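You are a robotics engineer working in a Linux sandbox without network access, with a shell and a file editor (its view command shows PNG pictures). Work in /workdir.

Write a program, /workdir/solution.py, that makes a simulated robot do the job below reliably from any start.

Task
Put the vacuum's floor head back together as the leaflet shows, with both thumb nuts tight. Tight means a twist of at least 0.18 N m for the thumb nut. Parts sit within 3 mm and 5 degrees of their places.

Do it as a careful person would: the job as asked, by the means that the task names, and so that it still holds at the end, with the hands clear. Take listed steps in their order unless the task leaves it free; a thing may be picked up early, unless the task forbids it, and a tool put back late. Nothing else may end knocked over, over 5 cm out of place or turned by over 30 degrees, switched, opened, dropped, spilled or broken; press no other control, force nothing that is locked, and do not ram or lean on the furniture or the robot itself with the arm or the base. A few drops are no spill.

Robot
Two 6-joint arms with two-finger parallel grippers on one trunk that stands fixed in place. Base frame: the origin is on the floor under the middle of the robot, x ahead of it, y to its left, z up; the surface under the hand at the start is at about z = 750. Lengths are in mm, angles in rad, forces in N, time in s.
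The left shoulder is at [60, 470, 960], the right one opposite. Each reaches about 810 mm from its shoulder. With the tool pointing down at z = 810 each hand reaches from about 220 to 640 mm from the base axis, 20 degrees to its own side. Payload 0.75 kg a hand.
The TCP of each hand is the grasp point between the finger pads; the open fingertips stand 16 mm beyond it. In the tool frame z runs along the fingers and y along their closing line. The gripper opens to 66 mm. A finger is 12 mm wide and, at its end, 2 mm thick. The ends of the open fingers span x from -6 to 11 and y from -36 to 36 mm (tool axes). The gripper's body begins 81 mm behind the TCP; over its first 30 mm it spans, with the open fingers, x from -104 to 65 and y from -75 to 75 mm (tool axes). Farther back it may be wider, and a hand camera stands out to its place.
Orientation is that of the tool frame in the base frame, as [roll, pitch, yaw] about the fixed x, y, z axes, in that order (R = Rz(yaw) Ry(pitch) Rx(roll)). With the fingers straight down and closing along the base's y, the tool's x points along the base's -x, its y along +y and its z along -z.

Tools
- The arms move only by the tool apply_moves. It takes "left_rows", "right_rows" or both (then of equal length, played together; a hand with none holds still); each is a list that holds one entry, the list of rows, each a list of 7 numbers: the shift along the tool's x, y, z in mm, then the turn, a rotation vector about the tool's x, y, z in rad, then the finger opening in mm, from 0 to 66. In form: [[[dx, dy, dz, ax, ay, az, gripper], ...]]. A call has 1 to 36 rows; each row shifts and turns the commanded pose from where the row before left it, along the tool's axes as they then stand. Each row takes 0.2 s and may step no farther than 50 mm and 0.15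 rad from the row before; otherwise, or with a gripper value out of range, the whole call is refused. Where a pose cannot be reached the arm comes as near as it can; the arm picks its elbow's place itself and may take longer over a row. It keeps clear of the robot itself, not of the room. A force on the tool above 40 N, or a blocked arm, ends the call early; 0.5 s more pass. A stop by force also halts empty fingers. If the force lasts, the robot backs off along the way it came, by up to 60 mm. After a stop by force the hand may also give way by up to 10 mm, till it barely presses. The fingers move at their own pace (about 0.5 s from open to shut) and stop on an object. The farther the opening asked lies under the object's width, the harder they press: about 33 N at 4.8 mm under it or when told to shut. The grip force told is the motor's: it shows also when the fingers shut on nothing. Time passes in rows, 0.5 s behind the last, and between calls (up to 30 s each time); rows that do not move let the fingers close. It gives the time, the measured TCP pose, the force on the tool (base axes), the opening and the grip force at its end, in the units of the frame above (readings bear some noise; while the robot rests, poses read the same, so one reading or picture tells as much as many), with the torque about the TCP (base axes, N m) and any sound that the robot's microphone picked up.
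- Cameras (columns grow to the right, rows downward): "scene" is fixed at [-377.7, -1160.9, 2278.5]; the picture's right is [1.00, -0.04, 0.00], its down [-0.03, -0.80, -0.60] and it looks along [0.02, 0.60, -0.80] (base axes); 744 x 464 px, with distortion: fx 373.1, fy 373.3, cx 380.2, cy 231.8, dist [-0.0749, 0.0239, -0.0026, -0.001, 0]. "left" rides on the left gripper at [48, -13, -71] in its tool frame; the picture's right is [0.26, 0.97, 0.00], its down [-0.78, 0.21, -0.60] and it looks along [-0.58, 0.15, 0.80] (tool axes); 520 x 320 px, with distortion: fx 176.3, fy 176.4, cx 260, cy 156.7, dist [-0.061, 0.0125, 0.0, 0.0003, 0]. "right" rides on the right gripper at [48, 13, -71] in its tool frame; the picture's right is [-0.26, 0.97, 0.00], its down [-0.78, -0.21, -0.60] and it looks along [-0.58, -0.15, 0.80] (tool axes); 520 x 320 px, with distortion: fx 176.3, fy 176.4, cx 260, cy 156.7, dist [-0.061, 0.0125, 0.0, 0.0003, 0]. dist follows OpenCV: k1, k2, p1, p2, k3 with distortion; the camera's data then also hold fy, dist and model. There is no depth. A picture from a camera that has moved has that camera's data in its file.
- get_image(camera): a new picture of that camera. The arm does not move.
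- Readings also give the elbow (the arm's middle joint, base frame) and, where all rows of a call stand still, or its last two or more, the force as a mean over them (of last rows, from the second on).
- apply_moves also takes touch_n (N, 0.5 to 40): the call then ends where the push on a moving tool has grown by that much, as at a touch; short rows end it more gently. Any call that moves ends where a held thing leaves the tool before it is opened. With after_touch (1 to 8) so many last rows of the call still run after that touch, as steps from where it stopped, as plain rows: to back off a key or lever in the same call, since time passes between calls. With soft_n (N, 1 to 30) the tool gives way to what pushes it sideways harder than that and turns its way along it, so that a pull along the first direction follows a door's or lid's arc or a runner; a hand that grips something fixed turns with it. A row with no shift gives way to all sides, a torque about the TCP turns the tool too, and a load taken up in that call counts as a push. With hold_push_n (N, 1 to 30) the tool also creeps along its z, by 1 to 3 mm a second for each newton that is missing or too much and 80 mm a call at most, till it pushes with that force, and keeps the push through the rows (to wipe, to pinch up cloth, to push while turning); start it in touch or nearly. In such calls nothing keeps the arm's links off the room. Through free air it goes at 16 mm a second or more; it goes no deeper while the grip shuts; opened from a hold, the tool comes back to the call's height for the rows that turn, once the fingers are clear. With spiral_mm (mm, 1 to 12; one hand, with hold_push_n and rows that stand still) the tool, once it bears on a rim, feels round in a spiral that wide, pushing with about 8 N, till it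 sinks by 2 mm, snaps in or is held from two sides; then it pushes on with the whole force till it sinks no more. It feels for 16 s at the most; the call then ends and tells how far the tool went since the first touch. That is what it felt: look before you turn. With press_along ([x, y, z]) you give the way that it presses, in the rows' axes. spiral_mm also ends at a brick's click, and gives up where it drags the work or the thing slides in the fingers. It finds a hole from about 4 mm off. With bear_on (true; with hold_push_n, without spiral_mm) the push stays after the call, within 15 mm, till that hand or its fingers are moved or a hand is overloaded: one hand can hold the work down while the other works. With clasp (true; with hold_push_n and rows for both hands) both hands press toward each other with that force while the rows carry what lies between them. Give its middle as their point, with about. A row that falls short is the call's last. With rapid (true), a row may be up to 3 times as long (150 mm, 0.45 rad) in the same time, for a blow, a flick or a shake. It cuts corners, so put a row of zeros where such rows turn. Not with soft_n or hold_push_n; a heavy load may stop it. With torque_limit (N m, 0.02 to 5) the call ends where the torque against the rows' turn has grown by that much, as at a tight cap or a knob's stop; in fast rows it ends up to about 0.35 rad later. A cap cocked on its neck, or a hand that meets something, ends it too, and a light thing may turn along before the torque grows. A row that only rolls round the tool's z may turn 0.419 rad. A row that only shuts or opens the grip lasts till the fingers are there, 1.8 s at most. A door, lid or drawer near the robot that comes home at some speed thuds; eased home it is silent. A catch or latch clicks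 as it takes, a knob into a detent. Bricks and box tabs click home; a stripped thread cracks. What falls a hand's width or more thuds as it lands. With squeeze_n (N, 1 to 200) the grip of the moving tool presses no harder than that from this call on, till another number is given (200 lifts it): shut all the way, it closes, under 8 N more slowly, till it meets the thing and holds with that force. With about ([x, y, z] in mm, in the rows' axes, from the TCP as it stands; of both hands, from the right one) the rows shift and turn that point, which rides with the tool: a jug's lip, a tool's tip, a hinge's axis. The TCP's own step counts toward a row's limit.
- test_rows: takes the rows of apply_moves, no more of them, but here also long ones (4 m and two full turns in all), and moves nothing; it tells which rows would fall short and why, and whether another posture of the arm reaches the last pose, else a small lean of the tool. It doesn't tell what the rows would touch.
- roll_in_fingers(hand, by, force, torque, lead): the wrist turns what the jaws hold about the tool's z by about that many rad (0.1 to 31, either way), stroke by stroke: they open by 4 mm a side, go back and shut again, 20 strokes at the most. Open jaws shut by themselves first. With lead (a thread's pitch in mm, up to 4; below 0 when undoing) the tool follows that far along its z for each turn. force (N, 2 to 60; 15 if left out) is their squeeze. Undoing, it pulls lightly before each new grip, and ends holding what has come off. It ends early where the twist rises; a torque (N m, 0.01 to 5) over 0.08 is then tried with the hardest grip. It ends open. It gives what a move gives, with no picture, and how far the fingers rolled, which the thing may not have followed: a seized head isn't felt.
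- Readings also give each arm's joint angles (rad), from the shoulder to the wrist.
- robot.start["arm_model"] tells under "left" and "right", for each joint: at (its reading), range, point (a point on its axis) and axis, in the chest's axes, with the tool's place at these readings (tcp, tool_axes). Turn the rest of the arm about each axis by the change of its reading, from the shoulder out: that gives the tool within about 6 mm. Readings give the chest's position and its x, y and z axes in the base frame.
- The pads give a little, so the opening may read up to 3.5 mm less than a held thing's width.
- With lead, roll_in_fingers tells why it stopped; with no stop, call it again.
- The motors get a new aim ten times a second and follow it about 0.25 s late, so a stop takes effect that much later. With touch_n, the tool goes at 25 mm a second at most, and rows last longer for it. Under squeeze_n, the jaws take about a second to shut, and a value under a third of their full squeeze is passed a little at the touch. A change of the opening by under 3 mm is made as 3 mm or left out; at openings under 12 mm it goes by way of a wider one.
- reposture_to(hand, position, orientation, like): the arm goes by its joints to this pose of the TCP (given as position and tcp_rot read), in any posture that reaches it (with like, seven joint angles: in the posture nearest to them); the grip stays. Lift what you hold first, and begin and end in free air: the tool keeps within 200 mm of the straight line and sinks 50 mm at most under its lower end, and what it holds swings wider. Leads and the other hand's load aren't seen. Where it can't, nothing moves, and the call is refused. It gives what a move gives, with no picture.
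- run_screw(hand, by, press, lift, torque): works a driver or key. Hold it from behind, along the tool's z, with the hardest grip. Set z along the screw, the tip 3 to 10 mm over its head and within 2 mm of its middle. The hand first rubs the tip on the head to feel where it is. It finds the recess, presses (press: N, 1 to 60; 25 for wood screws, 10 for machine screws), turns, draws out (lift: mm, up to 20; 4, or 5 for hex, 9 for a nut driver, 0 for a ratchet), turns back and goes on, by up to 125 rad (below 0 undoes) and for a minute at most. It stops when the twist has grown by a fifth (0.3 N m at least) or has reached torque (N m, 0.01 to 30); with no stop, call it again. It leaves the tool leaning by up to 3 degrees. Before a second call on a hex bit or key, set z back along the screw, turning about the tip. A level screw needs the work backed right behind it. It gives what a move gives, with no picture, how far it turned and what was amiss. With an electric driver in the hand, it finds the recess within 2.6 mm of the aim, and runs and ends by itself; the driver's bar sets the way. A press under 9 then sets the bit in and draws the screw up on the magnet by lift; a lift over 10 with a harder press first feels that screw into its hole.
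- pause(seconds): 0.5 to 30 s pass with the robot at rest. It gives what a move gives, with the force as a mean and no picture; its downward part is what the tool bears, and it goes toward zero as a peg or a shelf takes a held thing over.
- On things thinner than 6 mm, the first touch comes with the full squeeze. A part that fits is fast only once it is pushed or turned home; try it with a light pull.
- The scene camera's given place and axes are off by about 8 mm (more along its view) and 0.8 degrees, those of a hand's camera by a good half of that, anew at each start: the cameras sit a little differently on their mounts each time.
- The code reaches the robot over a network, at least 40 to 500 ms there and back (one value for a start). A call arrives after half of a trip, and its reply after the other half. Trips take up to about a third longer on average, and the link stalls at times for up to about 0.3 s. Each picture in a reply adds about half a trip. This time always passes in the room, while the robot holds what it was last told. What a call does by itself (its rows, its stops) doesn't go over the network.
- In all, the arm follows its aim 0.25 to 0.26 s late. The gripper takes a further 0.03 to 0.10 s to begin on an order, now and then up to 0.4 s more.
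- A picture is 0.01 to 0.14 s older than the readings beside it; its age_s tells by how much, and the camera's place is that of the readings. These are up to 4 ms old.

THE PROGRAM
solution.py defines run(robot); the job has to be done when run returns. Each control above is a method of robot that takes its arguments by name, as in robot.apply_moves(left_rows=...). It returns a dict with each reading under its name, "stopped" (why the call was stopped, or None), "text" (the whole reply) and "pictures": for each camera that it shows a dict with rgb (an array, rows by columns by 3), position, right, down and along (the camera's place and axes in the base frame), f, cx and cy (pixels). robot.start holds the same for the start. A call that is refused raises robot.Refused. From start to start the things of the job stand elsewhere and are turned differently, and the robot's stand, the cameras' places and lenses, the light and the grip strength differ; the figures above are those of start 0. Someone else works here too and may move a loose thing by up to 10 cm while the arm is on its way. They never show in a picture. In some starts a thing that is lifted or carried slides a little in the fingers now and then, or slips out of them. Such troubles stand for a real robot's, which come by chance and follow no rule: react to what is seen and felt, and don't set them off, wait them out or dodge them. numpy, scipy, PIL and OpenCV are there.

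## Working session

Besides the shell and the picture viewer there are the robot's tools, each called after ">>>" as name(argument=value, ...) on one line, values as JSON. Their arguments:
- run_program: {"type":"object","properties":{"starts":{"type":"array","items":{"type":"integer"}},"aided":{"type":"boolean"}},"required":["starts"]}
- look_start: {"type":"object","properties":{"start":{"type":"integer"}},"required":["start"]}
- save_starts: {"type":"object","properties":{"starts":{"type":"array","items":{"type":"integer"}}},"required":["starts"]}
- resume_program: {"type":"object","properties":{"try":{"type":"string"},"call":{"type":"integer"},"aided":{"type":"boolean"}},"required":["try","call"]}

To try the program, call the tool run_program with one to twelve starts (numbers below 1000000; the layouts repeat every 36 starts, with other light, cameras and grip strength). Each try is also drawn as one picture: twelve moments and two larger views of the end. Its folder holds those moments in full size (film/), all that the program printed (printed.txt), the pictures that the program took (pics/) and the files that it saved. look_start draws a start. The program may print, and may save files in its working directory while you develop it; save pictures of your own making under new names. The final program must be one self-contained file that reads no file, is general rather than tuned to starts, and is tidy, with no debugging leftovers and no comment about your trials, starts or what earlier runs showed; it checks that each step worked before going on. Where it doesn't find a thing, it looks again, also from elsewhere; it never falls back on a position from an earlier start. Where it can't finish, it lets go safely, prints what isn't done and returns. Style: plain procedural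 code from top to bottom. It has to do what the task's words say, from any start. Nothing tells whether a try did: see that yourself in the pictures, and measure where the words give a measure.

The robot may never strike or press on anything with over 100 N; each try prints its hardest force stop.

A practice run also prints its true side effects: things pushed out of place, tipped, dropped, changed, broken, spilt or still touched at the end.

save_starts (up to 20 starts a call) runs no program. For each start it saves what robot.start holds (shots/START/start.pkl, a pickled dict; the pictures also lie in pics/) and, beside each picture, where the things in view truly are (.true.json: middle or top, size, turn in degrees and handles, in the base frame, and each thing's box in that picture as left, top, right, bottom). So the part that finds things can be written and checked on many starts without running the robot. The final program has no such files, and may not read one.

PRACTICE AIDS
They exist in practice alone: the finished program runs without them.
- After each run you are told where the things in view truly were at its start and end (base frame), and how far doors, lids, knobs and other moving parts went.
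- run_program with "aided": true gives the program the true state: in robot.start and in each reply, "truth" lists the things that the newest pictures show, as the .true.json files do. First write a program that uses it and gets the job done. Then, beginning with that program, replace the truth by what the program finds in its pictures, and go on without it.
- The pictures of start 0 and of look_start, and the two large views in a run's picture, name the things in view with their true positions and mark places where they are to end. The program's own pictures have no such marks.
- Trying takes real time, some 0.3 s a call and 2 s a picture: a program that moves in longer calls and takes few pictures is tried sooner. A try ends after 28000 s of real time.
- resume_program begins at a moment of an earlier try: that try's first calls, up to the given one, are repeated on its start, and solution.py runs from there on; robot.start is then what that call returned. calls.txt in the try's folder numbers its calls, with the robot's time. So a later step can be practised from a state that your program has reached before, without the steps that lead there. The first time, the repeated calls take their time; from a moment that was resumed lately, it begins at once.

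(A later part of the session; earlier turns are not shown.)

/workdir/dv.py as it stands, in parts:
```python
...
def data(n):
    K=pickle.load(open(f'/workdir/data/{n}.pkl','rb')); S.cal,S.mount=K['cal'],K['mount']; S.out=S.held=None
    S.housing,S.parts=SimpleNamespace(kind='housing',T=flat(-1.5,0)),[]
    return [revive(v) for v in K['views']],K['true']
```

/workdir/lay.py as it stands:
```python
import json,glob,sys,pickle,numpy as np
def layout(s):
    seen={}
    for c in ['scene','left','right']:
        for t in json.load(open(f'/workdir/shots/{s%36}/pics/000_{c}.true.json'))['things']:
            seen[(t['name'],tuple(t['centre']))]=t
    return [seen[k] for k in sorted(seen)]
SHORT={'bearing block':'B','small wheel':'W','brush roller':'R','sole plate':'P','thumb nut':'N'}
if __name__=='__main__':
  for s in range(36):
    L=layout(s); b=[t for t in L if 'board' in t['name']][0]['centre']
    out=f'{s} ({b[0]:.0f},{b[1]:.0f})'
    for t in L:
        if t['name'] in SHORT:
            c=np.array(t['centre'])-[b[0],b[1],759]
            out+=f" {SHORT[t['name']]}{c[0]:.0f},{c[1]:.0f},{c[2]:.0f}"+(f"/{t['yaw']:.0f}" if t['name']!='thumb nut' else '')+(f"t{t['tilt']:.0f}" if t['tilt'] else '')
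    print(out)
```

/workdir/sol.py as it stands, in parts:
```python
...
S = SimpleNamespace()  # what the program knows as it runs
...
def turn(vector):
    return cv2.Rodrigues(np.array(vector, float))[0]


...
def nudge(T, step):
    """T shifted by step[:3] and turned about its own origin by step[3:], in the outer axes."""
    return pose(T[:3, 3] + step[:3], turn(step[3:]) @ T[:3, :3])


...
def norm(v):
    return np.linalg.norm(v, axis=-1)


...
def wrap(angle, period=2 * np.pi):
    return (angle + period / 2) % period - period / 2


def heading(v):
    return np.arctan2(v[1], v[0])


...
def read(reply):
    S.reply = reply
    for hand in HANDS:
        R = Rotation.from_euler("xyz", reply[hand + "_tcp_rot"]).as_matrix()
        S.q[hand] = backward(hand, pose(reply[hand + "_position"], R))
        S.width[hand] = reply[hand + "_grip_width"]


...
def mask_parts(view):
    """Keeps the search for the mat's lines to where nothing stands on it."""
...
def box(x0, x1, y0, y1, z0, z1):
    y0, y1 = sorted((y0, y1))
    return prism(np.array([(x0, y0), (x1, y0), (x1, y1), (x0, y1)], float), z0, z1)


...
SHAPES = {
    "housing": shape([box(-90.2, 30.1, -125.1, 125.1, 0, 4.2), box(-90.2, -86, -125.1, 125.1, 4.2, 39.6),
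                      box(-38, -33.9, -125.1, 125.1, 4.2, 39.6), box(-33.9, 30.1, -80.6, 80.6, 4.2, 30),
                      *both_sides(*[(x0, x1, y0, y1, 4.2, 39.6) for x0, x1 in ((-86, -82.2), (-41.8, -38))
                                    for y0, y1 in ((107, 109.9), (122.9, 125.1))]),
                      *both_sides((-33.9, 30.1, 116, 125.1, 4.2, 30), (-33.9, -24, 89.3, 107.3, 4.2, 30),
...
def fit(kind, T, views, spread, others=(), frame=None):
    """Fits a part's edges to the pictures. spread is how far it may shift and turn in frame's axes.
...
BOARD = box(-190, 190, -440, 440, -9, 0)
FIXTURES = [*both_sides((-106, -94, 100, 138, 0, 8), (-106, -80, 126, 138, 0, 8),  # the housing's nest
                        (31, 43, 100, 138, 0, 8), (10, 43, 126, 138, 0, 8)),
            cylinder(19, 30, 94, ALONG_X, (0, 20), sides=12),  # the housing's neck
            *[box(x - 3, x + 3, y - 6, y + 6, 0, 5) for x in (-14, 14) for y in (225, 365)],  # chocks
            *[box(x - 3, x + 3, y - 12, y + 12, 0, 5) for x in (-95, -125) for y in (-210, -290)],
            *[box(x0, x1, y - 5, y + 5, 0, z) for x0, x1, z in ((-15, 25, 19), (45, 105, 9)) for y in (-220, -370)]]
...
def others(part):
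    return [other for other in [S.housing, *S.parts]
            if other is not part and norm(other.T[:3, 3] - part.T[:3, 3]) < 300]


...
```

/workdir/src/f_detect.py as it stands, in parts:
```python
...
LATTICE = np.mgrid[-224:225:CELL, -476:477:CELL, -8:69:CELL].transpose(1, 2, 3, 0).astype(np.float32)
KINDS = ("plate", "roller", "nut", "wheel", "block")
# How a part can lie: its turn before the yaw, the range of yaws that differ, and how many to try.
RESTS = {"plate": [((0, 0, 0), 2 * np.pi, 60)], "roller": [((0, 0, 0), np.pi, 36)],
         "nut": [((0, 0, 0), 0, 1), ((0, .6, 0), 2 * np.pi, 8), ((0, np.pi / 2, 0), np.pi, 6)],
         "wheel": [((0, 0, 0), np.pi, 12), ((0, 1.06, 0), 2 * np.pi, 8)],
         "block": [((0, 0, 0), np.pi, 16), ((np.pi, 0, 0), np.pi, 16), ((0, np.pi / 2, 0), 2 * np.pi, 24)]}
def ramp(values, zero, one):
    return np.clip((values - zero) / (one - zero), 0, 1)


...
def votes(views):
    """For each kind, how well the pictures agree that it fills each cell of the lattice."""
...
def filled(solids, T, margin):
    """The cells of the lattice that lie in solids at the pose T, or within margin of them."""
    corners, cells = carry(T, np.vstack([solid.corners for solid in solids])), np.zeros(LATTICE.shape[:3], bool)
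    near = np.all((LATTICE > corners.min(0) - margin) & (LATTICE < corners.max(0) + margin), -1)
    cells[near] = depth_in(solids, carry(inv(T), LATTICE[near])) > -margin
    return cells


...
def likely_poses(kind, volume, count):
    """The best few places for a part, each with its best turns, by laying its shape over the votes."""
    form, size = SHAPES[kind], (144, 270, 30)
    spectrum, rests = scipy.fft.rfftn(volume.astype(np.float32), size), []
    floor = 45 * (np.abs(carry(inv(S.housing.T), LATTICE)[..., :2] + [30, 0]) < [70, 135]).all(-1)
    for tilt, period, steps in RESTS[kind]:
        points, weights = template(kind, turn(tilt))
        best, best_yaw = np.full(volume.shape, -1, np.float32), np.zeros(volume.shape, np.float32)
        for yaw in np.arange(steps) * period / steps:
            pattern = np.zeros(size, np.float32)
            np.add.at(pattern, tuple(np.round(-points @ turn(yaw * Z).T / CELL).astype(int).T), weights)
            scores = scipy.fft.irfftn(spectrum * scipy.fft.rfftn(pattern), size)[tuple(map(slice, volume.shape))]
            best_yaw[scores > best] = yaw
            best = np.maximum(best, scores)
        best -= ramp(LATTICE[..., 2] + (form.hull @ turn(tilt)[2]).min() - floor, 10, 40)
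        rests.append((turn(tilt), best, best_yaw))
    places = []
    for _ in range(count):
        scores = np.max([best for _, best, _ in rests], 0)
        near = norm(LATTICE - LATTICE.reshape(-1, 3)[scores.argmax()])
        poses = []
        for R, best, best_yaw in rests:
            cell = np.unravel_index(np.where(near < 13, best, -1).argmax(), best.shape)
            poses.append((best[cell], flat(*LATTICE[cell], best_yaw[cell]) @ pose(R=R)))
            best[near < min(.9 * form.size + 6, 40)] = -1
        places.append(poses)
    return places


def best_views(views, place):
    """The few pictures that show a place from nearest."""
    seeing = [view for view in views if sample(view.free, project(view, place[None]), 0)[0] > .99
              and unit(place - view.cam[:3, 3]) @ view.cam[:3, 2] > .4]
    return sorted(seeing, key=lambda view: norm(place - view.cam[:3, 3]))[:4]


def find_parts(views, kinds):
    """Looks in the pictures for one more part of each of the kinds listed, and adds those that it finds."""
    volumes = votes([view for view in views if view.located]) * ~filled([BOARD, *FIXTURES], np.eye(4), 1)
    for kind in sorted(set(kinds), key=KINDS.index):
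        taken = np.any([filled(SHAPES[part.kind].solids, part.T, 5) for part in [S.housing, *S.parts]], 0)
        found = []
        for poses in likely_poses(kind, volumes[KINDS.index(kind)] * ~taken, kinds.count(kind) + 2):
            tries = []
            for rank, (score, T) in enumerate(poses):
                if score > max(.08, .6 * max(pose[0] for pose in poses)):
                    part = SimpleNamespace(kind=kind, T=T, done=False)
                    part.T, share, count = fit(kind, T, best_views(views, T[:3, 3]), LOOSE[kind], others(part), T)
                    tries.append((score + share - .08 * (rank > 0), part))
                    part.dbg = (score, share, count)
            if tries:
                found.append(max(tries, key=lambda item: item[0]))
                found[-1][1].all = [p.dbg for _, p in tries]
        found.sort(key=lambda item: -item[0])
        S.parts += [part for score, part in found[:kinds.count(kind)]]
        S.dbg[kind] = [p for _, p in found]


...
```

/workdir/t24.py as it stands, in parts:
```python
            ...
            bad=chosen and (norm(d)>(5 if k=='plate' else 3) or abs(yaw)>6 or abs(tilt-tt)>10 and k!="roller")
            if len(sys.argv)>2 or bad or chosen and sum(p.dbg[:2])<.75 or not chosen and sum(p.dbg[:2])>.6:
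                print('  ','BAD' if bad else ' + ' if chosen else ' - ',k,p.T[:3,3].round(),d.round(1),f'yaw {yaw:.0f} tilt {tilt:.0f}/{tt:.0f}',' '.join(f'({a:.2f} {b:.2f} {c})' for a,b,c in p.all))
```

```bash
cd /workdir; python - <<'E'
import re
p='src/f_detect.py'; s=open(p).read()
s=s.replace('''        best -= ramp(LATTICE[..., 2] + (form.hull @ turn(tilt)[2]).min() - floor, 10, 40)
''','''        best -= ramp(LATTICE[..., 2] + (form.hull @ turn(tilt)[2]).min() - floor, 10, 40) + beyond
''')
s=s.replace('''    for tilt, period, steps in RESTS[kind]:
        points, weights''','''    beyond = np.any(np.abs(LATTICE[..., :2] + [8, 0]) > [206, 462], -1)
    for tilt, period, steps in RESTS[kind]:
        points, weights''')
old=s[s.index("def find_parts"):]
new='''def likely_part(kind, poses, views):
    """Fits the edges of a part from each of the poses; gives the best one and its merit."""
    tries = [(0, None)]
    for rank, (score, T) in enumerate(poses):
        if score < max(.08, .6 * max(score for score, _ in poses)):
            continue
        seeing = best_views(views, T[:3, 3])
        for yaw in np.arange(6) * np.pi / 6 if kind == "wheel" and rank == 0 else [0]:
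            part = SimpleNamespace(kind=kind, T=nudge(T, np.r_[0, 0, 0, yaw * Z]), done=False)
            part.T, share, count = fit(kind, part.T, seeing, LOOSE[kind], others(part), part.T)
            tries.append((share * count / (count + 10) + .3 * score - .06 * (rank > 0), part))
            part.dbg = (score, share, count)
    best = max(tries, key=lambda item: item[0])
    if best[1]: best[1].all = [p.dbg for _, p in tries[1:]]; best[1].merit = best[0]
    return best


def find_parts(views, kinds):
    """Looks in the pictures for one more part of each of the kinds listed, and adds those that it finds."""
    views = [view for view in views if view.located]
    volumes = votes(views) * ~filled([BOARD, *FIXTURES], np.eye(4), 1)
    for kind in sorted(set(kinds), key=KINDS.index):
        taken = np.any([filled(SHAPES[part.kind].solids, part.T, 5) for part in [S.housing, *S.parts]], 0)
        places = likely_poses(kind, volumes[KINDS.index(kind)] * ~taken, kinds.count(kind) + 3)
        found = sorted((likely_part(kind, poses, views) for poses in places), key=lambda item: -item[0])
        S.parts += [part for merit, part in found[:kinds.count(kind)] if merit > .3]
        S.dbg[kind] = [p for _, p in found if p]


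LOOSE = {"plate": [4, 4, 3, .03, .08, .04], "roller": [6, 3, 3, 0, .03, .04], "nut": [2, 2, 3, .2, .2, 0],
         "wheel": [4, 4, 3, 0, .06, .2], "block": [2.5, 2.5, 3, .04, .04, .12]}
'''
s=s.replace(old,new); open(p,'w').write(s)
p='t24.py'; s=open(p).read()
s=s.replace("chosen and sum(p.dbg[:2])<.75 or not chosen and sum(p.dbg[:2])>.6","chosen and p.merit<.6 or not chosen and p.merit>.5").replace("' '.join(f'({a:.2f} {b:.2f} {c})' for a,b,c in p.all)","f'M{p.merit:.2f}',' '.join(f'({a:.2f} {b:.2f})' for a,b,c in p.all)")
open(p,'w').write(s)
E
(python t24.py "range(36,54)" > o1.txt 2>&1 &) ; python t24.py "range(54,72)" > o2.txt 2>&1; sleep 5; cat o1.txt o2.txt
```

```text
36 17s 8
    -  plate [  45. -332.   15.] [ -0.2 -37.5   0.2] yaw -0 tilt 0/0 M0.72 (0.49 0.57)
    -  plate [  45. -257.   15.] [-0.1 37.6 -0.1] yaw -0 tilt 0/0 M0.70 (0.51 0.54)
    -  roller [126. 252.  16.] [36.5  1.6  0.1] yaw -0 tilt 0/0 M0.69 (0.44 0.57)
    -  roller [ 47. 249.  16.] [-43.1  -0.7   0.3] yaw -0 tilt 0/0 M0.69 (0.44 0.56)
    -  roller [ 12. 248.  17.] [-77.8  -1.5   0.5] yaw -1 tilt 0/0 M0.56 (0.33 0.47)
    -  wheel [  10. -349.   17.] [191.9 -16.2  -2.7] yaw -38 tilt 2/0 M0.52 (0.45 0.27) (0.45 0.31) (0.45 0.40) (0.45 0.31) (0.45 0.37) (0.45 0.35) (0.46 0.36)
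    -  block [  -9. -249.   20.] [ 171.5 -322.8    1.6] yaw 42 tilt 1/0 M0.65 (0.40 0.54) (0.38 0.57) (0.34 0.38)
37 22s 8
    -  plate [  45. -257.   15.] [ 0.3 37.6 -0.5] yaw -0 tilt 0/0 M0.70 (0.52 0.54)
    -  plate [  45. -332.   15.] [  0.1 -37.4   0. ] yaw -0 tilt 0/0 M0.70 (0.50 0.55)
    -  roller [ 16. 307.  16.] [-22.   24.5  -0.2] yaw 0 tilt 0/0 M0.67 (0.39 0.56)
    -  roller [ 71. 247.  16.] [ 33.1 -35.7  -0.2] yaw 0 tilt 0/0 M0.63 (0.40 0.52)
    -  roller [101. 214.  15.] [ 63.3 -68.6  -0.9] yaw 1 tilt 1/0 M0.54 (0.30 0.46)
    -  nut [-198. -344.  -10.] [-11.7   6.6 -15.7] yaw 0 tilt 10/0 M0.57 (0.30 0.51) (0.27 0.45) (0.24 0.47)
    -  nut [ -51. -443.    1.] [  1.5 -14.5  -5.3] yaw 0 tilt 50/0 M0.52 (0.22 0.44) (0.28 0.52) (0.17 0.49)
    -  block [  13. -187.   13.] [ 186.9 -238.8   -5.1] yaw -53 tilt 90/0 M0.52 (0.49 0.44)
38 17s 8
    -  plate [  74. -332.   14.] [-12.8 -37.2   0.9] yaw 0 tilt 3/2 M0.65 (0.52 0.49)
    -  plate [  99. -260.   11.] [11.8 35.  -2.2] yaw 0 tilt 2/2 M0.65 (0.53 0.49)
    -  plate [ 129. -309.   14.] [ 41.8 -14.3   1.2] yaw 180 tilt 7/2 M0.52 (0.52 0.36)
    -  roller [-67. 287.  16.] [-41.7   2.1   0.3] yaw -0 tilt 0/0 M0.72 (0.33 0.63)
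    -  roller [ 11. 284.  16.] [36.4 -1.  -0.1] yaw -0 tilt 0/0 M0.65 (0.30 0.57)
    -  roller [-109.  289.   16.] [-83.6   3.8   0.2] yaw -0 tilt 0/0 M0.56 (0.26 0.49)
39 18s 8
    -  plate [  45. -333.   16.] [ -0.3 -37.7   0.6] yaw -0 tilt 0/0 M0.72 (0.50 0.57)
    -  plate [  45. -258.   15.] [-0.2 37.3  0.2] yaw -0 tilt 0/0 M0.69 (0.52 0.54)
    -  roller [  3. 283.  16.] [-42.3  13.1   0.4] yaw -0 tilt 0/0 M0.67 (0.25 0.60)
    -  roller [108. 252.  16.] [ 63.4 -18.    0.1] yaw -0 tilt 0/0 M0.58 (0.19 0.54)
    -  block [  13. -409.   11.] [ 177.3 -534.1   -7. ] yaw -83 tilt 87/0 M0.57 (0.28 0.31) (0.27 0.35) (0.41 0.53)
    -  block [  -9. -266.   21.] [ 154.7 -391.2    2.6] yaw 51 tilt 1/0 M0.55 (0.38 0.44) (0.36 0.49) (0.29 0.37)
40 18s 8
    -  plate [  45. -333.   15.] [ -0.4 -37.7  -0.3] yaw -0 tilt 0/0 M0.70 (0.50 0.56)
    -  plate [  45. -258.   15.] [-0.2 37.1 -0.3] yaw -0 tilt 0/0 M0.67 (0.52 0.52)
    -  roller [-20. 204.  17.] [ 30.3 -31.6   0.9] yaw -0 tilt 0/9 M0.69 (0.42 0.58)
    -  roller [-78. 266.  16.] [-28.4  30.2   0.5] yaw -0 tilt 1/9 M0.68 (0.39 0.57)
    -  roller [ 13. 169.  16.] [ 63.3 -66.7   0.4] yaw -1 tilt 1/9 M0.56 (0.32 0.47)
    -  block [ -10. -249.   20.] [ 129.5 -213.3    1.9] yaw 2 tilt 0/0 M0.61 (0.41 0.49) (0.38 0.54) (0.36 0.41)
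41 17s 8
    -  plate [  45. -333.   15.] [ -0.1 -37.7   0.1] yaw 0 tilt 0/0 M0.74 (0.47 0.60)
    -  plate [  45. -257.   15.] [ 0.  37.5 -0.3] yaw -0 tilt 0/0 M0.67 (0.47 0.53)
    -  roller [  6. 404.  14.] [-27.7  29.2  -1.6] yaw -0 tilt 2/0 M0.59 (0.33 0.50)
    -  roller [133. 462.  13.] [98.8 86.7 -3.4] yaw 46 tilt 0/0 M0.58 (0.31 0.49)
    -  roller [ 68. 340.  15.] [ 34.1 -34.9  -0.8] yaw 0 tilt 1/0 M0.54 (0.33 0.45)
    -  wheel [  13. -390.    5.] [-125.6  -79.8  -14.8] yaw -62 tilt 63/0 M0.55 (0.40 0.40) (0.40 0.34) (0.40 0.34) (0.40 0.36) (0.40 0.30) (0.40 0.33) (0.33 0.53)
    -  wheel [   3. -348.   26.] [-135.7  -38.4    6.4] yaw 16 tilt 2/0 M0.50 (0.46 0.28) (0.46 0.29) (0.46 0.30) (0.46 0.31) (0.46 0.34) (0.46 0.38) (0.41 0.33)
42 18s 8
    -  plate [  45. -333.   15.] [  0.1 -38.1  -0.3] yaw 0 tilt 0/0 M0.75 (0.49 0.60)
    -  plate [  45. -258.   14.] [ 0.3 37.4 -0.6] yaw -0 tilt 0/0 M0.71 (0.50 0.56)
    -  roller [128. 462.  14.] [ 83.8 213.8  -2.1] yaw 50 tilt 0/0 M0.66 (0.38 0.56)
    -  roller [ 19. 279.  16.] [-25.3  30.8  -0.1] yaw 0 tilt 1/0 M0.65 (0.34 0.56)
    -  roller [ 73. 214.  16.] [ 29.2 -33.5   0.1] yaw 0 tilt 0/0 M0.65 (0.35 0.56)
   BAD wheel [   4. -235.   14.] [ 62.4 105.5  -5.8] yaw 13 tilt 4/0 M0.57 (0.37 0.35) (0.37 0.36) (0.37 0.33) (0.37 0.33) (0.37 0.47) (0.37 0.32) (0.41 0.36)
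    -  wheel [  12. -347.   26.] [70.1 -6.7  5.7] yaw 26 tilt 1/0 M0.55 (0.46 0.34) (0.46 0.33) (0.46 0.35) (0.46 0.34) (0.46 0.39) (0.46 0.42) (0.38 0.40)
    -  block [ 95. 438.  19.] [221.6  81.7   1.4] yaw 86 tilt 174/0 M0.64 (0.46 0.48) (0.46 0.57)
43 18s 7
    -  plate [ 116. -328.    6.] [  1.4 -36.7  -0.7] yaw -1 tilt 1/0 M0.72 (0.52 0.56)
    -  plate [ 113. -251.    6.] [-1.7 40.  -0.9] yaw -0 tilt 1/0 M0.65 (0.52 0.50)
    -  plate [ 161. -289.   11.] [46.   1.9  4.4] yaw -179 tilt 3/0 M0.53 (0.53 0.37)
    -  roller [ 21. 335.  16.] [-18.9 -34.7   0. ] yaw -0 tilt 0/0 M0.63 (0.46 0.50)
    -  roller [ 63. 414.  17.] [23.3 44.2  1. ] yaw -0 tilt 0/0 M0.62 (0.42 0.51)
    -  roller [  2. 300.  16.] [-37.9 -69.6   0.2] yaw -1 tilt 0/0 M0.52 (0.36 0.42)
   BAD block [-180.  318.   18.] [-11.  284.3   0.1] yaw 83 tilt 1/0 M0.83 (0.48 0.70) (0.45 0.64) (0.48 0.39)
44 17s 8
    -  plate [  45. -333.   15.] [ -0.2 -37.8   0.4] yaw 0 tilt 0/0 M0.69 (0.49 0.55)
    -  plate [  45. -258.   15.] [-0.2 37.2  0.2] yaw 0 tilt 0/0 M0.66 (0.50 0.51)
    -  plate [ 101. -295.   16.] [55.7 -0.2  0.9] yaw 180 tilt 2/0 M0.53 (0.54 0.37)
   BAD nut [-199. -212.    5.] [-0.2 -0.2  3.5] yaw 0 tilt 38/33 M0.79 (0.79 0.48) (0.81 0.64) (0.60 0.46)
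    -  wheel [  12. -346.   26.] [191.4  -9.2   5.6] yaw -12 tilt 1/0 M0.50 (0.38 0.30) (0.38 0.32) (0.38 0.31) (0.38 0.30) (0.38 0.39) (0.38 0.36) (0.37 0.37)
    -  block [ -10. -250.   18.] [ 109.4 -526.6   -0.1] yaw 48 tilt 1/0 M0.67 (0.40 0.56) (0.38 0.62) (0.34 0.42)
45 17s 8
    -  plate [  45. -333.   15.] [ -0.4 -37.6  -0.4] yaw 0 tilt 1/0 M0.68 (0.51 0.53)
    -  plate [  45. -258.   15.] [-0.2 37.3 -0.5] yaw -0 tilt 1/0 M0.65 (0.53 0.50)
    -  roller [ 62. 401.  15.] [-3.1 42.8 -0.9] yaw -1 tilt 0/0 M0.57 (0.50 0.43)
    -  roller [ 71. 318.  15.] [  5.8 -39.8  -1.3] yaw -1 tilt 0/0 M0.56 (0.49 0.42)
    -  nut [ -86. -412.   20.] [-0.4 15.  13.7] yaw 0 tilt 24/0 M0.50 (0.37 0.48) (0.27 0.46)
46 17s 8
    -  plate [  45. -258.   15.] [-0.4 37.   0.3] yaw -0 tilt 1/0 M0.64 (0.52 0.49)
    -  roller [-115.  392.   16.] [-9.8 47.  -0.5] yaw 0 tilt 0/67 M0.61 (0.42 0.49)
    -  roller [-95. 300.  16.] [ 10.1 -44.6   0.3] yaw 0 tilt 1/67 M0.60 (0.42 0.48)
    -  roller [-123.  429.   16.] [-17.9  84.3  -0.1] yaw 0 tilt 1/67 M0.50 (0.32 0.41)
47 19s 8
    -  plate [  45. -333.   15.] [ -0.1 -37.6  -0.1] yaw -0 tilt 0/0 M0.71 (0.51 0.56)
    -  plate [  45. -258.   15.] [ 0.  37.4 -0.3] yaw -0 tilt 0/0 M0.67 (0.53 0.52)
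    -  roller [-74. 316.  16.] [-19.2 -35.2  -0.4] yaw -1 tilt 0/0 M0.70 (0.43 0.58)
    -  roller [-33. 392.  18.] [22.2 41.2  1.7] yaw -0 tilt 1/0 M0.64 (0.44 0.52)
    -  roller [-15. 425.  17.] [39.8 74.   1.2] yaw -0 tilt 1/0 M0.57 (0.32 0.48)
    -  nut [-187. -282.   20.] [ 9.3 -3.6 17.4] yaw 0 tilt 52/43 M0.50 (0.39 0.47) (0.33 0.38)
    -  wheel [  10. -383.   15.] [  70.  -214.8   -5.3] yaw -61 tilt 6/0 M0.52 (0.39 0.41) (0.39 0.41) (0.39 0.35) (0.39 0.37) (0.39 0.39) (0.39 0.30) (0.33 0.36)
48 18s 8
    -  plate [  95. -351.   11.] [-36.8   5.9   1. ] yaw 0 tilt 3/3 M0.64 (0.46 0.51)
    -  plate [ 140. -314.    7.] [ 8.  43.2 -2.7] yaw -180 tilt 4/3 M0.53 (0.53 0.37)
    -  roller [ 94. 358.  16.] [40.8  5.9 -0.1] yaw 0 tilt 1/0 M0.65 (0.27 0.58)
    -  roller [ 10. 347.  16.] [-42.8  -4.8   0.3] yaw 0 tilt 0/0 M0.65 (0.33 0.56)
    -  roller [133. 363.  15.] [79.7 10.9 -0.6] yaw 0 tilt 1/0 M0.55 (0.23 0.49)
    -  block [  68. -220.   25.] [ 240.2 -317.2    7.2] yaw -18 tilt 1/0 M0.53 (0.35 0.43) (0.34 0.45) (0.28 0.25)
49 16s 8
    -  plate [  45. -333.   15.] [ -0.2 -37.8   0.2] yaw -0 tilt 0/0 M0.73 (0.51 0.58)
    -  plate [  45. -258.   14.] [ 0.1 37.3 -0.6] yaw -0 tilt 0/0 M0.70 (0.52 0.55)
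    -  roller [137. 318.  16.] [39.2 17.4 -0.1] yaw 0 tilt 0/0 M0.66 (0.48 0.52)
    -  roller [ 63. 285.  15.] [-34.8 -15.6  -1.1] yaw -0 tilt 0/0 M0.63 (0.50 0.49)
    -  nut [-157. -452.   -2.] [-1.6 -6.5 -4.2] yaw 0 tilt 9/44 M0.59 (0.40 0.49) (0.39 0.48) (0.28 0.39)
    -  wheel [  14. -348.   14.] [82.4 15.4 -5.8] yaw -73 tilt 1/0 M0.52 (0.41 0.32) (0.41 0.36) (0.41 0.41) (0.41 0.30) (0.41 0.35) (0.41 0.37) (0.42 0.38)
    -  wheel [  17. -209.   22.] [ 68.6 -21.1   1.7] yaw -88 tilt 1/0 M0.52 (0.40 0.41) (0.40 0.30) (0.40 0.30) (0.40 0.37) (0.40 0.29) (0.40 0.38) (0.36 0.35)
    -  block [  -9. -249.   19.] [ 113.1 -320.6    1.5] yaw -0 tilt 3/0 M0.61 (0.42 0.49) (0.40 0.54) (0.36 0.43)
    -  block [  13. -400.   13.] [ 134.8 -472.4   -5.4] yaw -28 tilt 90/0 M0.51 (0.27 0.32) (0.42 0.47)
50 17s 8
    -  plate [  45. -332.   14.] [  0.2 -37.4  -0.7] yaw 0 tilt 0/0 M0.72 (0.51 0.57)
    -  plate [  45. -258.   14.] [ 0.3 37.4 -0.6] yaw -0 tilt 0/0 M0.69 (0.52 0.53)
    -  roller [123. 376.  13.] [-9.1 39.5 -3.1] yaw 1 tilt 1/21 M0.66 (0.35 0.57)
    -  roller [145. 302.  13.] [ 12.5 -33.6  -3. ] yaw 0 tilt 1/21 M0.61 (0.31 0.52)
    -  roller [111. 413.  14.] [-20.5  77.1  -2. ] yaw 1 tilt 2/21 M0.57 (0.28 0.49)
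    -  wheel [  13. -346.   24.] [160.6  84.7   3.7] yaw 32 tilt 3/0 M0.52 (0.41 0.25) (0.41 0.33) (0.41 0.32) (0.41 0.31) (0.41 0.39) (0.41 0.40) (0.35 0.37)
    -  block [  -8. -193.    4.] [ 180.9 -319.   -13.7] yaw -82 tilt 176/0 M0.61 (0.28 0.54) (0.27 0.61) (0.39 0.49)
51 15s 8
    -  plate [  45. -333.   15.] [ -0.3 -37.6   0. ] yaw -0 tilt 1/0 M0.69 (0.51 0.54)
    -  plate [  45. -258.   15.] [-0.2 37.1  0.2] yaw -0 tilt 1/0 M0.66 (0.53 0.51)
    -  roller [ 44. 363.  15.] [-31.5  37.6  -0.7] yaw -0 tilt 0/0 M0.58 (0.33 0.49)
    -  roller [101. 296.  15.] [ 25.4 -28.8  -0.6] yaw -0 tilt 0/0 M0.57 (0.39 0.46)
52 16s 8
    -  plate [  85. -378.   16.] [ -2.4 -37.6   0.6] yaw 0 tilt 0/0 M0.70 (0.52 0.55)
    -  plate [  89. -303.   16.] [ 2.3 36.7  0.7] yaw 0 tilt 0/0 M0.66 (0.52 0.50)
    -  plate [ 131. -343.   11.] [43.5 -3.3 -3.9] yaw 180 tilt 14/0 M0.61 (0.54 0.45)
   BAD roller [103. 400.  16.] [ 5.2 -6.8  0.3] yaw 0 tilt 2/67 M0.69 (0.51 0.54)
    -  roller [ 83. 434.  19.] [-14.6  27.2   3. ] yaw 0 tilt 2/67 M0.58 (0.38 0.48)
    -  roller [125. 362.  15.] [ 26.6 -45.1  -1.2] yaw -0 tilt 1/67 M0.57 (0.37 0.47)
   BAD wheel [  54. -402.   16.] [232.5 -59.7  -4.2] yaw -20 tilt 4/0 M0.50 (0.36 0.40) (0.36 0.30) (0.36 0.37) (0.36 0.39) (0.36 0.36) (0.36 0.40) (0.41 0.35)
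    -  block [  52. -457.    5.] [ 222.1 -410.5  -13.4] yaw 88 tilt 2/0 M0.86 (0.36 0.85) (0.35 0.92) (0.50 0.46)
    -  block [ 131. -457.   -4.] [ 300.6 -410.   -22.3] yaw -47 tilt 91/0 M0.56 (0.40 0.52)
53 14s 8
    -  plate [  44. -333.   16.] [ -0.5 -37.5   0.7] yaw -0 tilt 0/0 M0.69 (0.51 0.54)
    -  plate [  45. -258.   15.] [-0.3 37.1  0.2] yaw -0 tilt 0/0 M0.67 (0.52 0.51)
    -  roller [  0. 315.  16.] [-38.9  13.4   0.4] yaw -0 tilt 1/0 M0.65 (0.38 0.54)
    -  roller [ 81. 289.  16.] [ 42.2 -13.2   0.1] yaw -0 tilt 1/0 M0.62 (0.34 0.52)
    -  roller [-39. 328.  16.] [-78.3  26.1   0. ] yaw 0 tilt 1/0 M0.52 (0.26 0.45)
    -  block [  14. -409.   11.] [ 196.1 -322.3   -7. ] yaw 66 tilt 86/0 M0.54 (0.28 0.26) (0.27 0.35) (0.40 0.51)
54 18s 8
    -  plate [ 102. -336.   15.] [  4.8 -35.1  -1.1] yaw 0 tilt 7/7 M0.69 (0.49 0.55)
    -  plate [  92. -264.   15.] [-5.2 37.  -0.8] yaw 0 tilt 6/7 M0.64 (0.49 0.50)
    -  roller [  6. 341.  16.] [-43.4  13.7   0.4] yaw 0 tilt 1/0 M0.62 (0.44 0.50)
    -  roller [ 88. 316.  16.] [ 39.1 -11.1   0.4] yaw 0 tilt 1/0 M0.61 (0.42 0.50)
    -  block [  84. -418.    9.] [ 217.9 -500.5   -9.2] yaw 40 tilt 93/0 M0.65 (0.41 0.61)
    -  block [  54. -199.   16.] [ 188.4 -281.6   -2.4] yaw 79 tilt 90/0 M0.65 (0.27 0.27) (0.40 0.62)
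55 23s 8
    -  plate [  44. -333.   16.] [ -0.5 -37.7   0.5] yaw -0 tilt 0/0 M0.70 (0.51 0.55)
    -  plate [  45. -258.   15.] [-0.3 37.3  0. ] yaw -0 tilt 0/0 M0.67 (0.52 0.52)
    -  plate [ 101. -295.   16.] [55.6 -0.3  1. ] yaw 180 tilt 2/0 M0.55 (0.56 0.38)
    -  roller [128. 294.  16.] [40.9 18.1  0.1] yaw -0 tilt 1/0 M0.64 (0.38 0.54)
    -  roller [ 50. 260.  17.] [-37.5 -15.8   0.8] yaw -0 tilt 0/0 M0.64 (0.39 0.53)
    -  wheel [  16. -210.   21.] [ 72.2 105.4   0.9] yaw -1 tilt 1/0 M0.52 (0.39 0.40) (0.39 0.27) (0.39 0.33) (0.39 0.31) (0.39 0.27) (0.39 0.41) (0.36 0.38)
    -  block [ -10. -249.   20.] [ 126.2 -429.1    1.7] yaw 32 tilt 1/0 M0.63 (0.40 0.52) (0.38 0.50) (0.35 0.39)
    -  block [  13. -409.   11.] [ 149.1 -589.1   -7.4] yaw -55 tilt 87/0 M0.53 (0.29 0.23) (0.28 0.24) (0.40 0.49)
56 17s 8
    -  plate [  45. -336.   15.] [ -0.1 -40.6   0.1] yaw -0 tilt 0/0 M0.73 (0.51 0.57)
    -  plate [  45. -258.   15.] [ 0.1 37.5 -0.3] yaw -0 tilt 0/0 M0.72 (0.52 0.57)
    -  plate [  91. -295.   16.] [46.  -0.4  0.6] yaw 180 tilt 0/0 M0.51 (0.57 0.34)
    -  roller [-13. 396.  19.] [-14.9  34.5   0.8] yaw 0 tilt 0/1 M0.63 (0.45 0.51)
    -  roller [ 19. 317.  17.] [ 17.4 -43.8  -0.9] yaw 0 tilt 2/1 M0.56 (0.45 0.43)
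    -  nut [ 165. -126.    2.] [10.7  5.6 -4. ] yaw 0 tilt 73/0 M0.52 (0.13 0.43) (0.21 0.48) (0.15 0.56)
    -  block [  -9. -252.   18.] [ 148.6 -430.6    0.1] yaw 57 tilt 2/0 M0.66 (0.42 0.55) (0.39 0.55) (0.35 0.41)
    -  block [  14. -409.   11.] [ 171.6 -588.3   -7.5] yaw -39 tilt 87/0 M0.56 (0.29 0.30) (0.45 0.50)
57 16s 8
    -  plate [  62. -271.    9.] [-42.5   1.1  -5.7] yaw -180 tilt 15/0 M0.56 (0.53 0.41)
    -  roller [ 26. 336.  17.] [-40.1  -6.2   0.8] yaw -0 tilt 1/42 M0.65 (0.45 0.52)
    -  roller [107. 350.  16.] [40.9  8.   0.3] yaw -0 tilt 0/42 M0.65 (0.49 0.51)
    -  roller [141. 356.  17.] [75.3 14.   0.6] yaw -0 tilt 1/42 M0.55 (0.39 0.44)
    -  block [ 67. 457. -11.] [223.7 332.7 -29.2] yaw 54 tilt 94/0 M0.53 (0.25 0.39) (0.26 0.34) (0.41 0.49)
    -  block [ 113. -368.    3.] [ 298.2 -357.6  -14.6] yaw -18 tilt 177/0 M0.53 (0.28 0.33) (0.28 0.58) (0.37 0.41)
58 19s 8
    -  plate [  45. -333.   15.] [ -0.3 -37.9   0.4] yaw -0 tilt 0/0 M0.69 (0.51 0.54)
    -  plate [  45. -258.   15.] [-0.2 37.   0.1] yaw -0 tilt 0/0 M0.65 (0.53 0.50)
    -  roller [-76. 297.  15.] [ -9.5 -37.2  -0.8] yaw -0 tilt 0/0 M0.74 (0.48 0.61)
    -  roller [-57. 374.  15.] [10.2 40.1 -0.7] yaw -0 tilt 0/0 M0.69 (0.46 0.56)
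    -  roller [-87. 256.  15.] [-19.6 -77.9  -1.1] yaw -0 tilt 0/0 M0.62 (0.37 0.52)
    -  wheel [  16. -210.   20.] [94.8 97.3 -0.4] yaw 77 tilt 0/0 M0.50 (0.36 0.37) (0.36 0.27) (0.36 0.33) (0.36 0.37) (0.36 0.26) (0.36 0.41) (0.33 0.38)
    -  block [ -10. -250.   19.] [ 153.3 -404.8    1.2] yaw -17 tilt 1/0 M0.62 (0.40 0.51) (0.37 0.56) (0.35 0.42)
59 18s 8
   BAD roller [ 22. 132.  19.] [ -0.  -49.2   2.8] yaw -0 tilt 1/0 M0.62 (0.34 0.53)
   BAD nut [-102. -181.   11.] [-21.1  -0.6   4.9] yaw 0 tilt 5/0 M0.60 (0.39 0.51) (0.40 0.49) (0.33 0.29)
    +  nut [ -81. -181.    7.] [-0.1 -0.5  0.8] yaw 0 tilt 5/0 M0.52 (0.26 0.46) (0.27 0.35) (0.22 0.26)
   BAD wheel [   3. -353.   17.] [155.4 -87.2  -3. ] yaw -47 tilt 2/0 M0.51 (0.35 0.28) (0.35 0.29) (0.35 0.34) (0.35 0.29) (0.35 0.42) (0.35 0.32) (0.36 0.32)
   BAD wheel [  10. -209.   17.] [161.8  56.6  -2.8] yaw 42 tilt 2/0 M0.50 (0.31 0.37) (0.31 0.27) (0.31 0.30) (0.31 0.31) (0.31 0.29) (0.31 0.42) (0.29 0.36)
   BAD block [-127.  288.   18.] [  0.  -49.5   0.2] yaw -0 tilt 1/0 M0.80 (0.46 0.67) (0.44 0.63) (0.36 0.29)
   BAD block [-175.  288.   18.] [  0.2 -49.6   0.4] yaw 1 tilt 0/0 M0.72 (0.40 0.61) (0.37 0.57) (0.38 0.31)
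60 18s 8
    -  plate [  45. -333.   15.] [ -0.  -37.7  -0.2] yaw 0 tilt 0/0 M0.72 (0.52 0.57)
    -  plate [  45. -258.   15.] [ 0.1 37.5 -0.5] yaw -0 tilt 0/0 M0.71 (0.53 0.55)
    -  roller [-124.  320.   17.] [-40.4  -2.    1. ] yaw -0 tilt 0/0 M0.70 (0.48 0.57)
    -  roller [-45. 325.  16.] [39.3  3.   0.2] yaw -0 tilt 1/0 M0.68 (0.47 0.55)
    -  roller [ -8. 327.  16.] [75.7  5.2 -0.5] yaw -1 tilt 1/0 M0.55 (0.37 0.44)
61 20s 8
    -  plate [  45. -332.   15.] [ -0.3 -37.5   0.2] yaw -0 tilt 0/0 M0.72 (0.49 0.57)
    -  plate [  45. -258.   15.] [-0.2 37.4  0.2] yaw -0 tilt 0/0 M0.68 (0.51 0.53)
    -  plate [ 101. -295.   15.] [55.7 -0.1  0.3] yaw 180 tilt 1/0 M0.56 (0.56 0.39)
    -  roller [ 50. 364.  16.] [20.7 35.7 -0.3] yaw -0 tilt 0/0 M0.74 (0.36 0.65)
    -  roller [  8. 291.  15.] [-21.4 -36.9  -1.2] yaw -0 tilt 0/0 M0.67 (0.41 0.55)
    -  roller [-12. 259.  16.] [-40.8 -69.3  -0.2] yaw -0 tilt 0/0 M0.55 (0.30 0.47)
    -  nut [-154. -448.   -6.] [ -2.6  -9.7 -11.7] yaw 0 tilt 6/0 M0.63 (0.53 0.49) (0.54 0.50) (0.39 0.39)
62 17s 8
    -  plate [  56. -332.    9.] [-42.7  -1.1  -6.3] yaw -180 tilt 17/0 M0.51 (0.51 0.36)
    -  roller [ 31. 298.  16.] [-27.7 -15.6  -0.1] yaw -0 tilt 0/0 M0.69 (0.53 0.54)
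    -  roller [101. 338.  16.] [42.5 24.2 -0.1] yaw -1 tilt 0/0 M0.65 (0.47 0.51)
    -  roller [ -5. 278.  16.] [-63.5 -35.9  -0.2] yaw -0 tilt 0/0 M0.55 (0.37 0.45)
    -  block [ 109. -229.    4.] [ 296.7 -428.4  -14.2] yaw 52 tilt 179/0 M0.77 (0.26 0.29) (0.27 0.87) (0.37 0.34)
63 16s 8
    -  plate [  45. -333.   15.] [  0.3 -37.9  -0.2] yaw 0 tilt 0/0 M0.73 (0.51 0.58)
    -  plate [  46. -257.   14.] [ 0.5 37.7 -0.9] yaw -0 tilt 0/0 M0.71 (0.52 0.55)
    -  roller [-104.  285.   17.] [-33.4 -14.1   0.9] yaw -1 tilt 1/0 M0.73 (0.44 0.61)
    -  roller [-26. 319.  16.] [44.6 19.7 -0.1] yaw -1 tilt 1/0 M0.65 (0.44 0.52)
    -  roller [ 12. 335.  15.] [83.3 36.3 -1. ] yaw -1 tilt 1/0 M0.51 (0.33 0.41)
    -  wheel [  10. -349.   17.] [145.  -31.2  -2.9] yaw -32 tilt 1/0 M0.53 (0.42 0.33) (0.42 0.32) (0.42 0.41) (0.42 0.28) (0.42 0.36) (0.42 0.34) (0.44 0.31)
64 17s 8
    -  plate [ 115. -352.   11.] [37.5  0.5 -2.2] yaw -0 tilt 3/3 M0.68 (0.42 0.56)
    -  roller [ 57. 305.  16.] [-15.3  33.1   0. ] yaw -0 tilt 0/0 M0.66 (0.44 0.54)
    -  roller [ 95. 225.  15.] [ 23.  -46.7  -0.6] yaw -0 tilt 1/0 M0.65 (0.40 0.53)
    -  roller [ 37. 346.  16.] [-34.8  73.7  -0.3] yaw -0 tilt 0/0 M0.58 (0.29 0.51)
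    -  wheel [ -17. -332.   18.] [  52.5 -106.8   -2.2] yaw 31 tilt 1/0 M0.51 (0.43 0.39) (0.43 0.39) (0.43 0.28) (0.43 0.38) (0.43 0.30) (0.43 0.29) (0.36 0.26)
   BAD block [ 191. -379.    3.] [  63.2 -491.4  -15.3] yaw -13 tilt 88/0 M0.54 (0.39 0.50)
65 18s 8
    -  plate [  45. -333.   15.] [  0.1 -37.6  -0.4] yaw 0 tilt 1/0 M0.69 (0.50 0.55)
    -  plate [  45. -258.   15.] [ 0.1 37.2 -0.2] yaw -0 tilt 1/0 M0.67 (0.51 0.52)
    -  roller [-46. 203.  16.] [-40.8   2.2  -0.1] yaw 0 tilt 0/0 M0.80 (0.45 0.68)
    -  roller [-85. 205.  16.] [-80.4   4.1   0.1] yaw 0 tilt 0/0 M0.72 (0.34 0.63)
    -  roller [ 43. 199.  16.] [48.4 -2.  -0.2] yaw 0 tilt 0/0 M0.71 (0.42 0.59)
    -  nut [ -71. -379.   28.] [-0.   6.7 22.1] yaw 0 tilt 27/0 M0.51 (0.38 0.48) (0.30 0.40)
66 19s 8
    -  plate [  44. -333.   16.] [ -0.6 -37.9   0.7] yaw -0 tilt 0/0 M0.70 (0.50 0.55)
    -  plate [  45. -258.   16.] [-0.4 37.1  0.7] yaw -0 tilt 0/0 M0.67 (0.52 0.52)
    -  roller [ 22. 303.  16.] [-37.4 -14.    0. ] yaw 0 tilt 0/0 M0.65 (0.39 0.54)
    -  roller [100. 333.  16.] [41.3 16.1 -0.2] yaw -0 tilt 0/0 M0.64 (0.36 0.54)
    -  roller [-17. 288.  16.] [-75.7 -29.   -0.4] yaw 0 tilt 1/0 M0.52 (0.26 0.44)
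    -  nut [-192. -200.   15.] [ 6.  -6.2 13. ] yaw 0 tilt 48/38 M0.51 (0.47 0.34) (0.55 0.43) (0.45 0.31)
    -  nut [ 160. -248.    2.] [11.8 -1.4 -4. ] yaw 0 tilt 70/0 M0.50 (0.15 0.29) (0.24 0.50) (0.17 0.54)
    -  wheel [  13. -345.   15.] [ 196.8 -252.4   -5.5] yaw 89 tilt 1/0 M0.55 (0.46 0.32) (0.46 0.41) (0.46 0.40) (0.46 0.31) (0.46 0.42) (0.46 0.32) (0.46 0.39)
    -  block [ 55. 458.  -1.] [132.4 296.1 -18.6] yaw 1 tilt 92/0 M0.51 (0.42 0.46)
    -  block [  13. -410.   12.] [ 202.  -365.7   -6.4] yaw 26 tilt 87/0 M0.50 (0.30 0.20) (0.29 0.17) (0.44 0.45)
67 17s 8
    -  plate [  45. -333.   15.] [  0.1 -37.8  -0.3] yaw 0 tilt 0/0 M0.71 (0.52 0.56)
    -  plate [  45. -258.   14.] [ 0.3 37.3 -0.8] yaw -0 tilt 0/0 M0.67 (0.53 0.51)
    -  roller [-15. 197.  16.] [-32.6   2.7   0. ] yaw 0 tilt 0/45 M0.68 (0.44 0.55)
    -  roller [ 62. 192.  16.] [44.3 -2.1  0.4] yaw 0 tilt 0/45 M0.66 (0.41 0.54)
    -  roller [-55. 199.  16.] [-72.5   5.2  -0.3] yaw 0 tilt 1/45 M0.58 (0.33 0.49)
    -  nut [-198. -306.  -11.] [-11.6   2.6 -17.1] yaw 0 tilt 9/0 M0.55 (0.44 0.44) (0.41 0.51) (0.33 0.39)
68 15s 8
    -  plate [  45. -333.   15.] [  0.1 -37.6  -0.4] yaw 0 tilt 0/0 M0.71 (0.52 0.56)
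    -  plate [  45. -258.   14.] [ 0.2 37.4 -0.6] yaw -0 tilt 0/0 M0.68 (0.53 0.52)
    -  roller [-60. 384.  15.] [ 5.5 40.2 -0.8] yaw 0 tilt 1/0 M0.68 (0.44 0.56)
    -  roller [-70. 304.  15.] [ -5.3 -39.5  -0.7] yaw 0 tilt 0/0 M0.67 (0.45 0.54)
    -  roller [-76. 264.  15.] [-10.7 -79.7  -0.6] yaw 0 tilt 0/0 M0.57 (0.36 0.47)
    -  wheel [  13. -347.   24.] [ 192.6 -149.8    4.2] yaw -49 tilt 3/0 M0.50 (0.41 0.25) (0.41 0.30) (0.41 0.31) (0.41 0.32) (0.41 0.35) (0.41 0.39) (0.34 0.38)
    -  block [  -8. -193.    5.] [ 177.3 -350.4  -13. ] yaw 6 tilt 5/0 M0.60 (0.35 0.50) (0.34 0.37) (0.45 0.48)
69 17s 8
    -  plate [  50. -302.    9.] [37.5 -3.9 -1.2] yaw 0 tilt 1/1 M0.67 (0.48 0.53)
    -  roller [ 75. 237.  15.] [-11.8 -42.   -0.5] yaw 1 tilt 1/0 M0.55 (0.43 0.43)
    -  roller [ 99. 321.  16.] [12.2 42.4 -0.1] yaw 0 tilt 0/0 M0.54 (0.44 0.41)
    -  roller [ 64. 193.  14.] [-23.1 -85.9  -2.1] yaw 1 tilt 1/0 M0.51 (0.30 0.42)
    -  wheel [-211.   39.   28.] [-61.7  66.6   8.2] yaw 4 tilt 1/0 M0.54 (0.43 0.45) (0.43 0.22) (0.43 0.24) (0.43 0.27) (0.43 0.24) (0.43 0.37) (0.39 0.24)
    -  block [ 60. 458.   1.] [211.5 205.8 -17.5] yaw 14 tilt 90/0 M0.57 (0.27 0.37) (0.27 0.36) (0.41 0.52)
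70 16s 8
    -  plate [  45. -333.   15.] [  0.1 -37.8  -0.1] yaw 0 tilt 0/0 M0.72 (0.52 0.57)
    -  plate [  45. -258.   15.] [ 0.1 37.3 -0.2] yaw -0 tilt 0/0 M0.71 (0.53 0.55)
    -  roller [ 54. 333.  16.] [-21.4  36.2  -0.5] yaw -0 tilt 0/0 M0.66 (0.45 0.53)
    -  roller [ 97. 263.  16.] [ 22.1 -33.9  -0.1] yaw -0 tilt 0/0 M0.65 (0.48 0.52)
    -  roller [115. 234.  16.] [ 39.5 -62.8   0.3] yaw -1 tilt 2/0 M0.60 (0.35 0.50)
    -  nut [-188. -251.   19.] [ 8.8 -6.3 15.9] yaw 0 tilt 53/45 M0.52 (0.39 0.49) (0.34 0.37)
    -  wheel [  10. -350.   20.] [ 74.8 -58.8  -0.5] yaw -79 tilt 1/0 M0.52 (0.44 0.30) (0.44 0.32) (0.44 0.40) (0.44 0.32) (0.44 0.32) (0.44 0.36) (0.44 0.38)
71 14s 8
    -  plate [  45. -333.   15.] [ -0.  -37.6  -0.1] yaw -0 tilt 0/0 M0.72 (0.51 0.57)
    -  plate [  45. -258.   15.] [ 0.  37.3 -0.2] yaw -0 tilt 0/0 M0.69 (0.52 0.54)
    -  plate [ 101. -295.   15.] [55.9 -0.2  0.4] yaw 180 tilt 1/0 M0.57 (0.58 0.39)
    -  roller [ 91. 317.  15.] [-1.7 43.2 -1.4] yaw 0 tilt 1/0 M0.64 (0.47 0.51)
    -  roller [ 97. 230.  14.] [  4.3 -44.3  -1.8] yaw -1 tilt 0/0 M0.63 (0.46 0.50)
    -  roller [ 99. 190.  15.] [  6.3 -84.3  -1. ] yaw -1 tilt 0/0 M0.53 (0.33 0.44)
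    -  nut [ 124. -235.   23.] [-11.6  -0.1  16.7] yaw 0 tilt 24/0 M0.53 (0.50 0.47) (0.35 0.51)
    -  nut [-187. -216.   18.] [ 9.5 -6.9 16.2] yaw 0 tilt 62/44 M0.50 (0.25 0.41) (0.38 0.46) (0.35 0.48)
    -  wheel [   4. -345.   21.] [183.3  29.8   1.1] yaw 86 tilt 4/0 M0.54 (0.44 0.32) (0.44 0.36) (0.44 0.35) (0.44 0.28) (0.44 0.42) (0.44 0.32) (0.43 0.36)
```

```bash
cd /workdir; python - <<'E'
p='src/f_detect.py'; s=open(p).read()
s=s.replace('''        taken = np.any([filled(SHAPES[part.kind].solids, part.T, 5) for part in [S.housing, *S.parts]], 0)
''','''        taken = np.any([filled([UNDER_PLATE] if part.kind == "plate" else SHAPES[part.kind].solids, part.T, 5)
                        for part in [S.housing, *S.parts]], 0)
''')
s=s.replace('''KINDS = (''','''UNDER_PLATE = box(-60, 60, -125, 125, -30, 12)
KINDS = (''',1)
s=s.replace("kinds.count(kind) + 3)","kinds.count(kind) + (0 if kind in KINDS[:2] else 3))")
open(p,'w').write(s)
E
cat > t24.py <<'E'
from dv import *
ALL=['plate','roller']+2*['nut','wheel','block']
def err(p,T):
    t=min([t for t in T if t.kind==p.kind],key=lambda t:norm(t.T[:3,3]-p.T[:3,3]),default=None)
    if t is None: return np.full(3,99.),0,0,0
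    a=p.T[:3,2] if p.kind=='nut' else p.T[:3,0]
    per={'plate':2*np.pi}.get(p.kind,np.pi)
    tilt=np.degrees(np.arccos(abs(p.T[2,2])) if p.kind=='nut' else np.arcsin(abs(p.T[2,0])) if p.kind in('wheel','roller') else np.arccos(min(1,p.T[2,2])))
    return p.T[:3,3]-t.T[:3,3],0 if p.kind=='nut' else np.degrees(wrap(heading(a)-heading(t.T[:3,0]),per)),tilt,t.tilt
if __name__=='__main__':
  R={}
  for n in eval(sys.argv[1]):
    V,T=data(n); t0=time.time(); S.dbg={}
    for v in V: mask_parts(v)
    find_parts(V,ALL)
    if len(S.parts)<8: print(n,'only',len(S.parts))
    for k,L in S.dbg.items():
        for p in L:
            d,yaw,tilt,tt=err(p,T); chosen=any(p is q for q in S.parts)
            bad=chosen and (norm(d)>(5 if k=='plate' else 3) or abs(yaw)>6 or abs(tilt-tt)>10 and k!="roller")
            if chosen and not bad or norm(d)>30: R.setdefault((k,chosen and not bad),[]).append((*p.dbg[:2],p.merit))
            if len(sys.argv)>2 or bad:
                print(n,'BAD' if bad else ' + ' if chosen else ' - ',k,p.T[:3,3].round(),d.round(1),f'yaw {yaw:.0f} tilt {tilt:.0f}/{tt:.0f} M{p.merit:.2f}',np.round(p.dbg,2))
  for k in sorted(R): print(k,len(R[k]),*np.percentile(R[k],[0,10,50] if k[1] else [50,90,100],axis=0).T)
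  print(time.time()-t0)
E
(python t24.py "range(36,54)" > o1.txt 2>&1 &) ; python t24.py "[*range(54,59),*range(60,72)]" > o2.txt 2>&1; sleep 15; cat o1.txt o2.txt
```

```text
42 BAD wheel [-141.   31.   18.] [-2.9 -6.9 -1.6] yaw -2 tilt 3/0 M0.50 [  0.36   0.4  478.  ]
43 BAD block [-180.  318.   18.] [-11.  284.3   0.1] yaw 83 tilt 1/0 M0.83 [  0.48   0.7  480.  ]
44 BAD nut [-199. -212.    5.] [-0.2 -0.2  3.5] yaw 0 tilt 38/33 M0.79 [  0.81   0.64 178.  ]
52 BAD roller [103. 400.  16.] [ 5.2 -6.8  0.3] yaw 0 tilt 2/67 M0.69 [  0.51   0.54 565.  ]
52 BAD wheel [-97.  41.  29.] [87.3  4.   9.3] yaw 56 tilt 1/0 M0.43 [  0.35   0.33 387.  ]
('block', False) 54 [0.32 0.43 0.48] [0.4  0.49 0.7 ] [0.47 0.59 0.83]
('block', True) 35 [0.42 0.46 0.51] [0.64 0.7  0.75] [0.79 0.85 0.88]
('nut', False) 2 [0.2  0.24 0.24] [0.35 0.4  0.41] [0.37 0.41 0.42]
('nut', True) 35 [0.53 0.68 0.74] [0.7  0.72 0.79] [0.81 0.89 0.98]
('plate', True) 18 [0.58 0.7  0.73] [0.81 0.84 0.89] [1.03 1.04 1.11]
('roller', True) 17 [0.31 0.38 0.51] [0.53 0.6  0.69] [0.63 0.76 0.86]
('wheel', False) 54 [0.35 0.41 0.53] [0.3  0.35 0.4 ] [0.4  0.45 0.49]
('wheel', True) 34 [0.32 0.41 0.5 ] [0.55 0.63 0.68] [0.69 0.75 0.82]
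11.891476392745972
('block', False) 48 [0.31 0.38 0.42] [0.43 0.49 0.52] [0.5  0.57 0.59]
('block', True) 34 [0.33 0.45 0.55] [0.65 0.69 0.76] [0.8  0.83 0.91]
('nut', False) 1 [0.15 0.15 0.15] [0.34 0.34 0.34] [0.33 0.33 0.33]
('nut', True) 34 [0.62 0.71 0.74] [0.6  0.67 0.8 ] [0.75 0.85 0.99]
('plate', True) 17 [0.53 0.56 0.74] [0.87 0.87 0.89] [1.03 1.06 1.11]
('roller', True) 17 [0.5  0.53 0.59] [0.61 0.66 0.72] [0.78 0.83 0.88]
('wheel', False) 49 [0.36 0.44 0.5 ] [0.31 0.36 0.45] [0.4  0.48 0.55]
('wheel', True) 34 [0.35 0.4  0.51] [0.57 0.64 0.7 ] [0.67 0.76 0.83]
14.921985149383545
```

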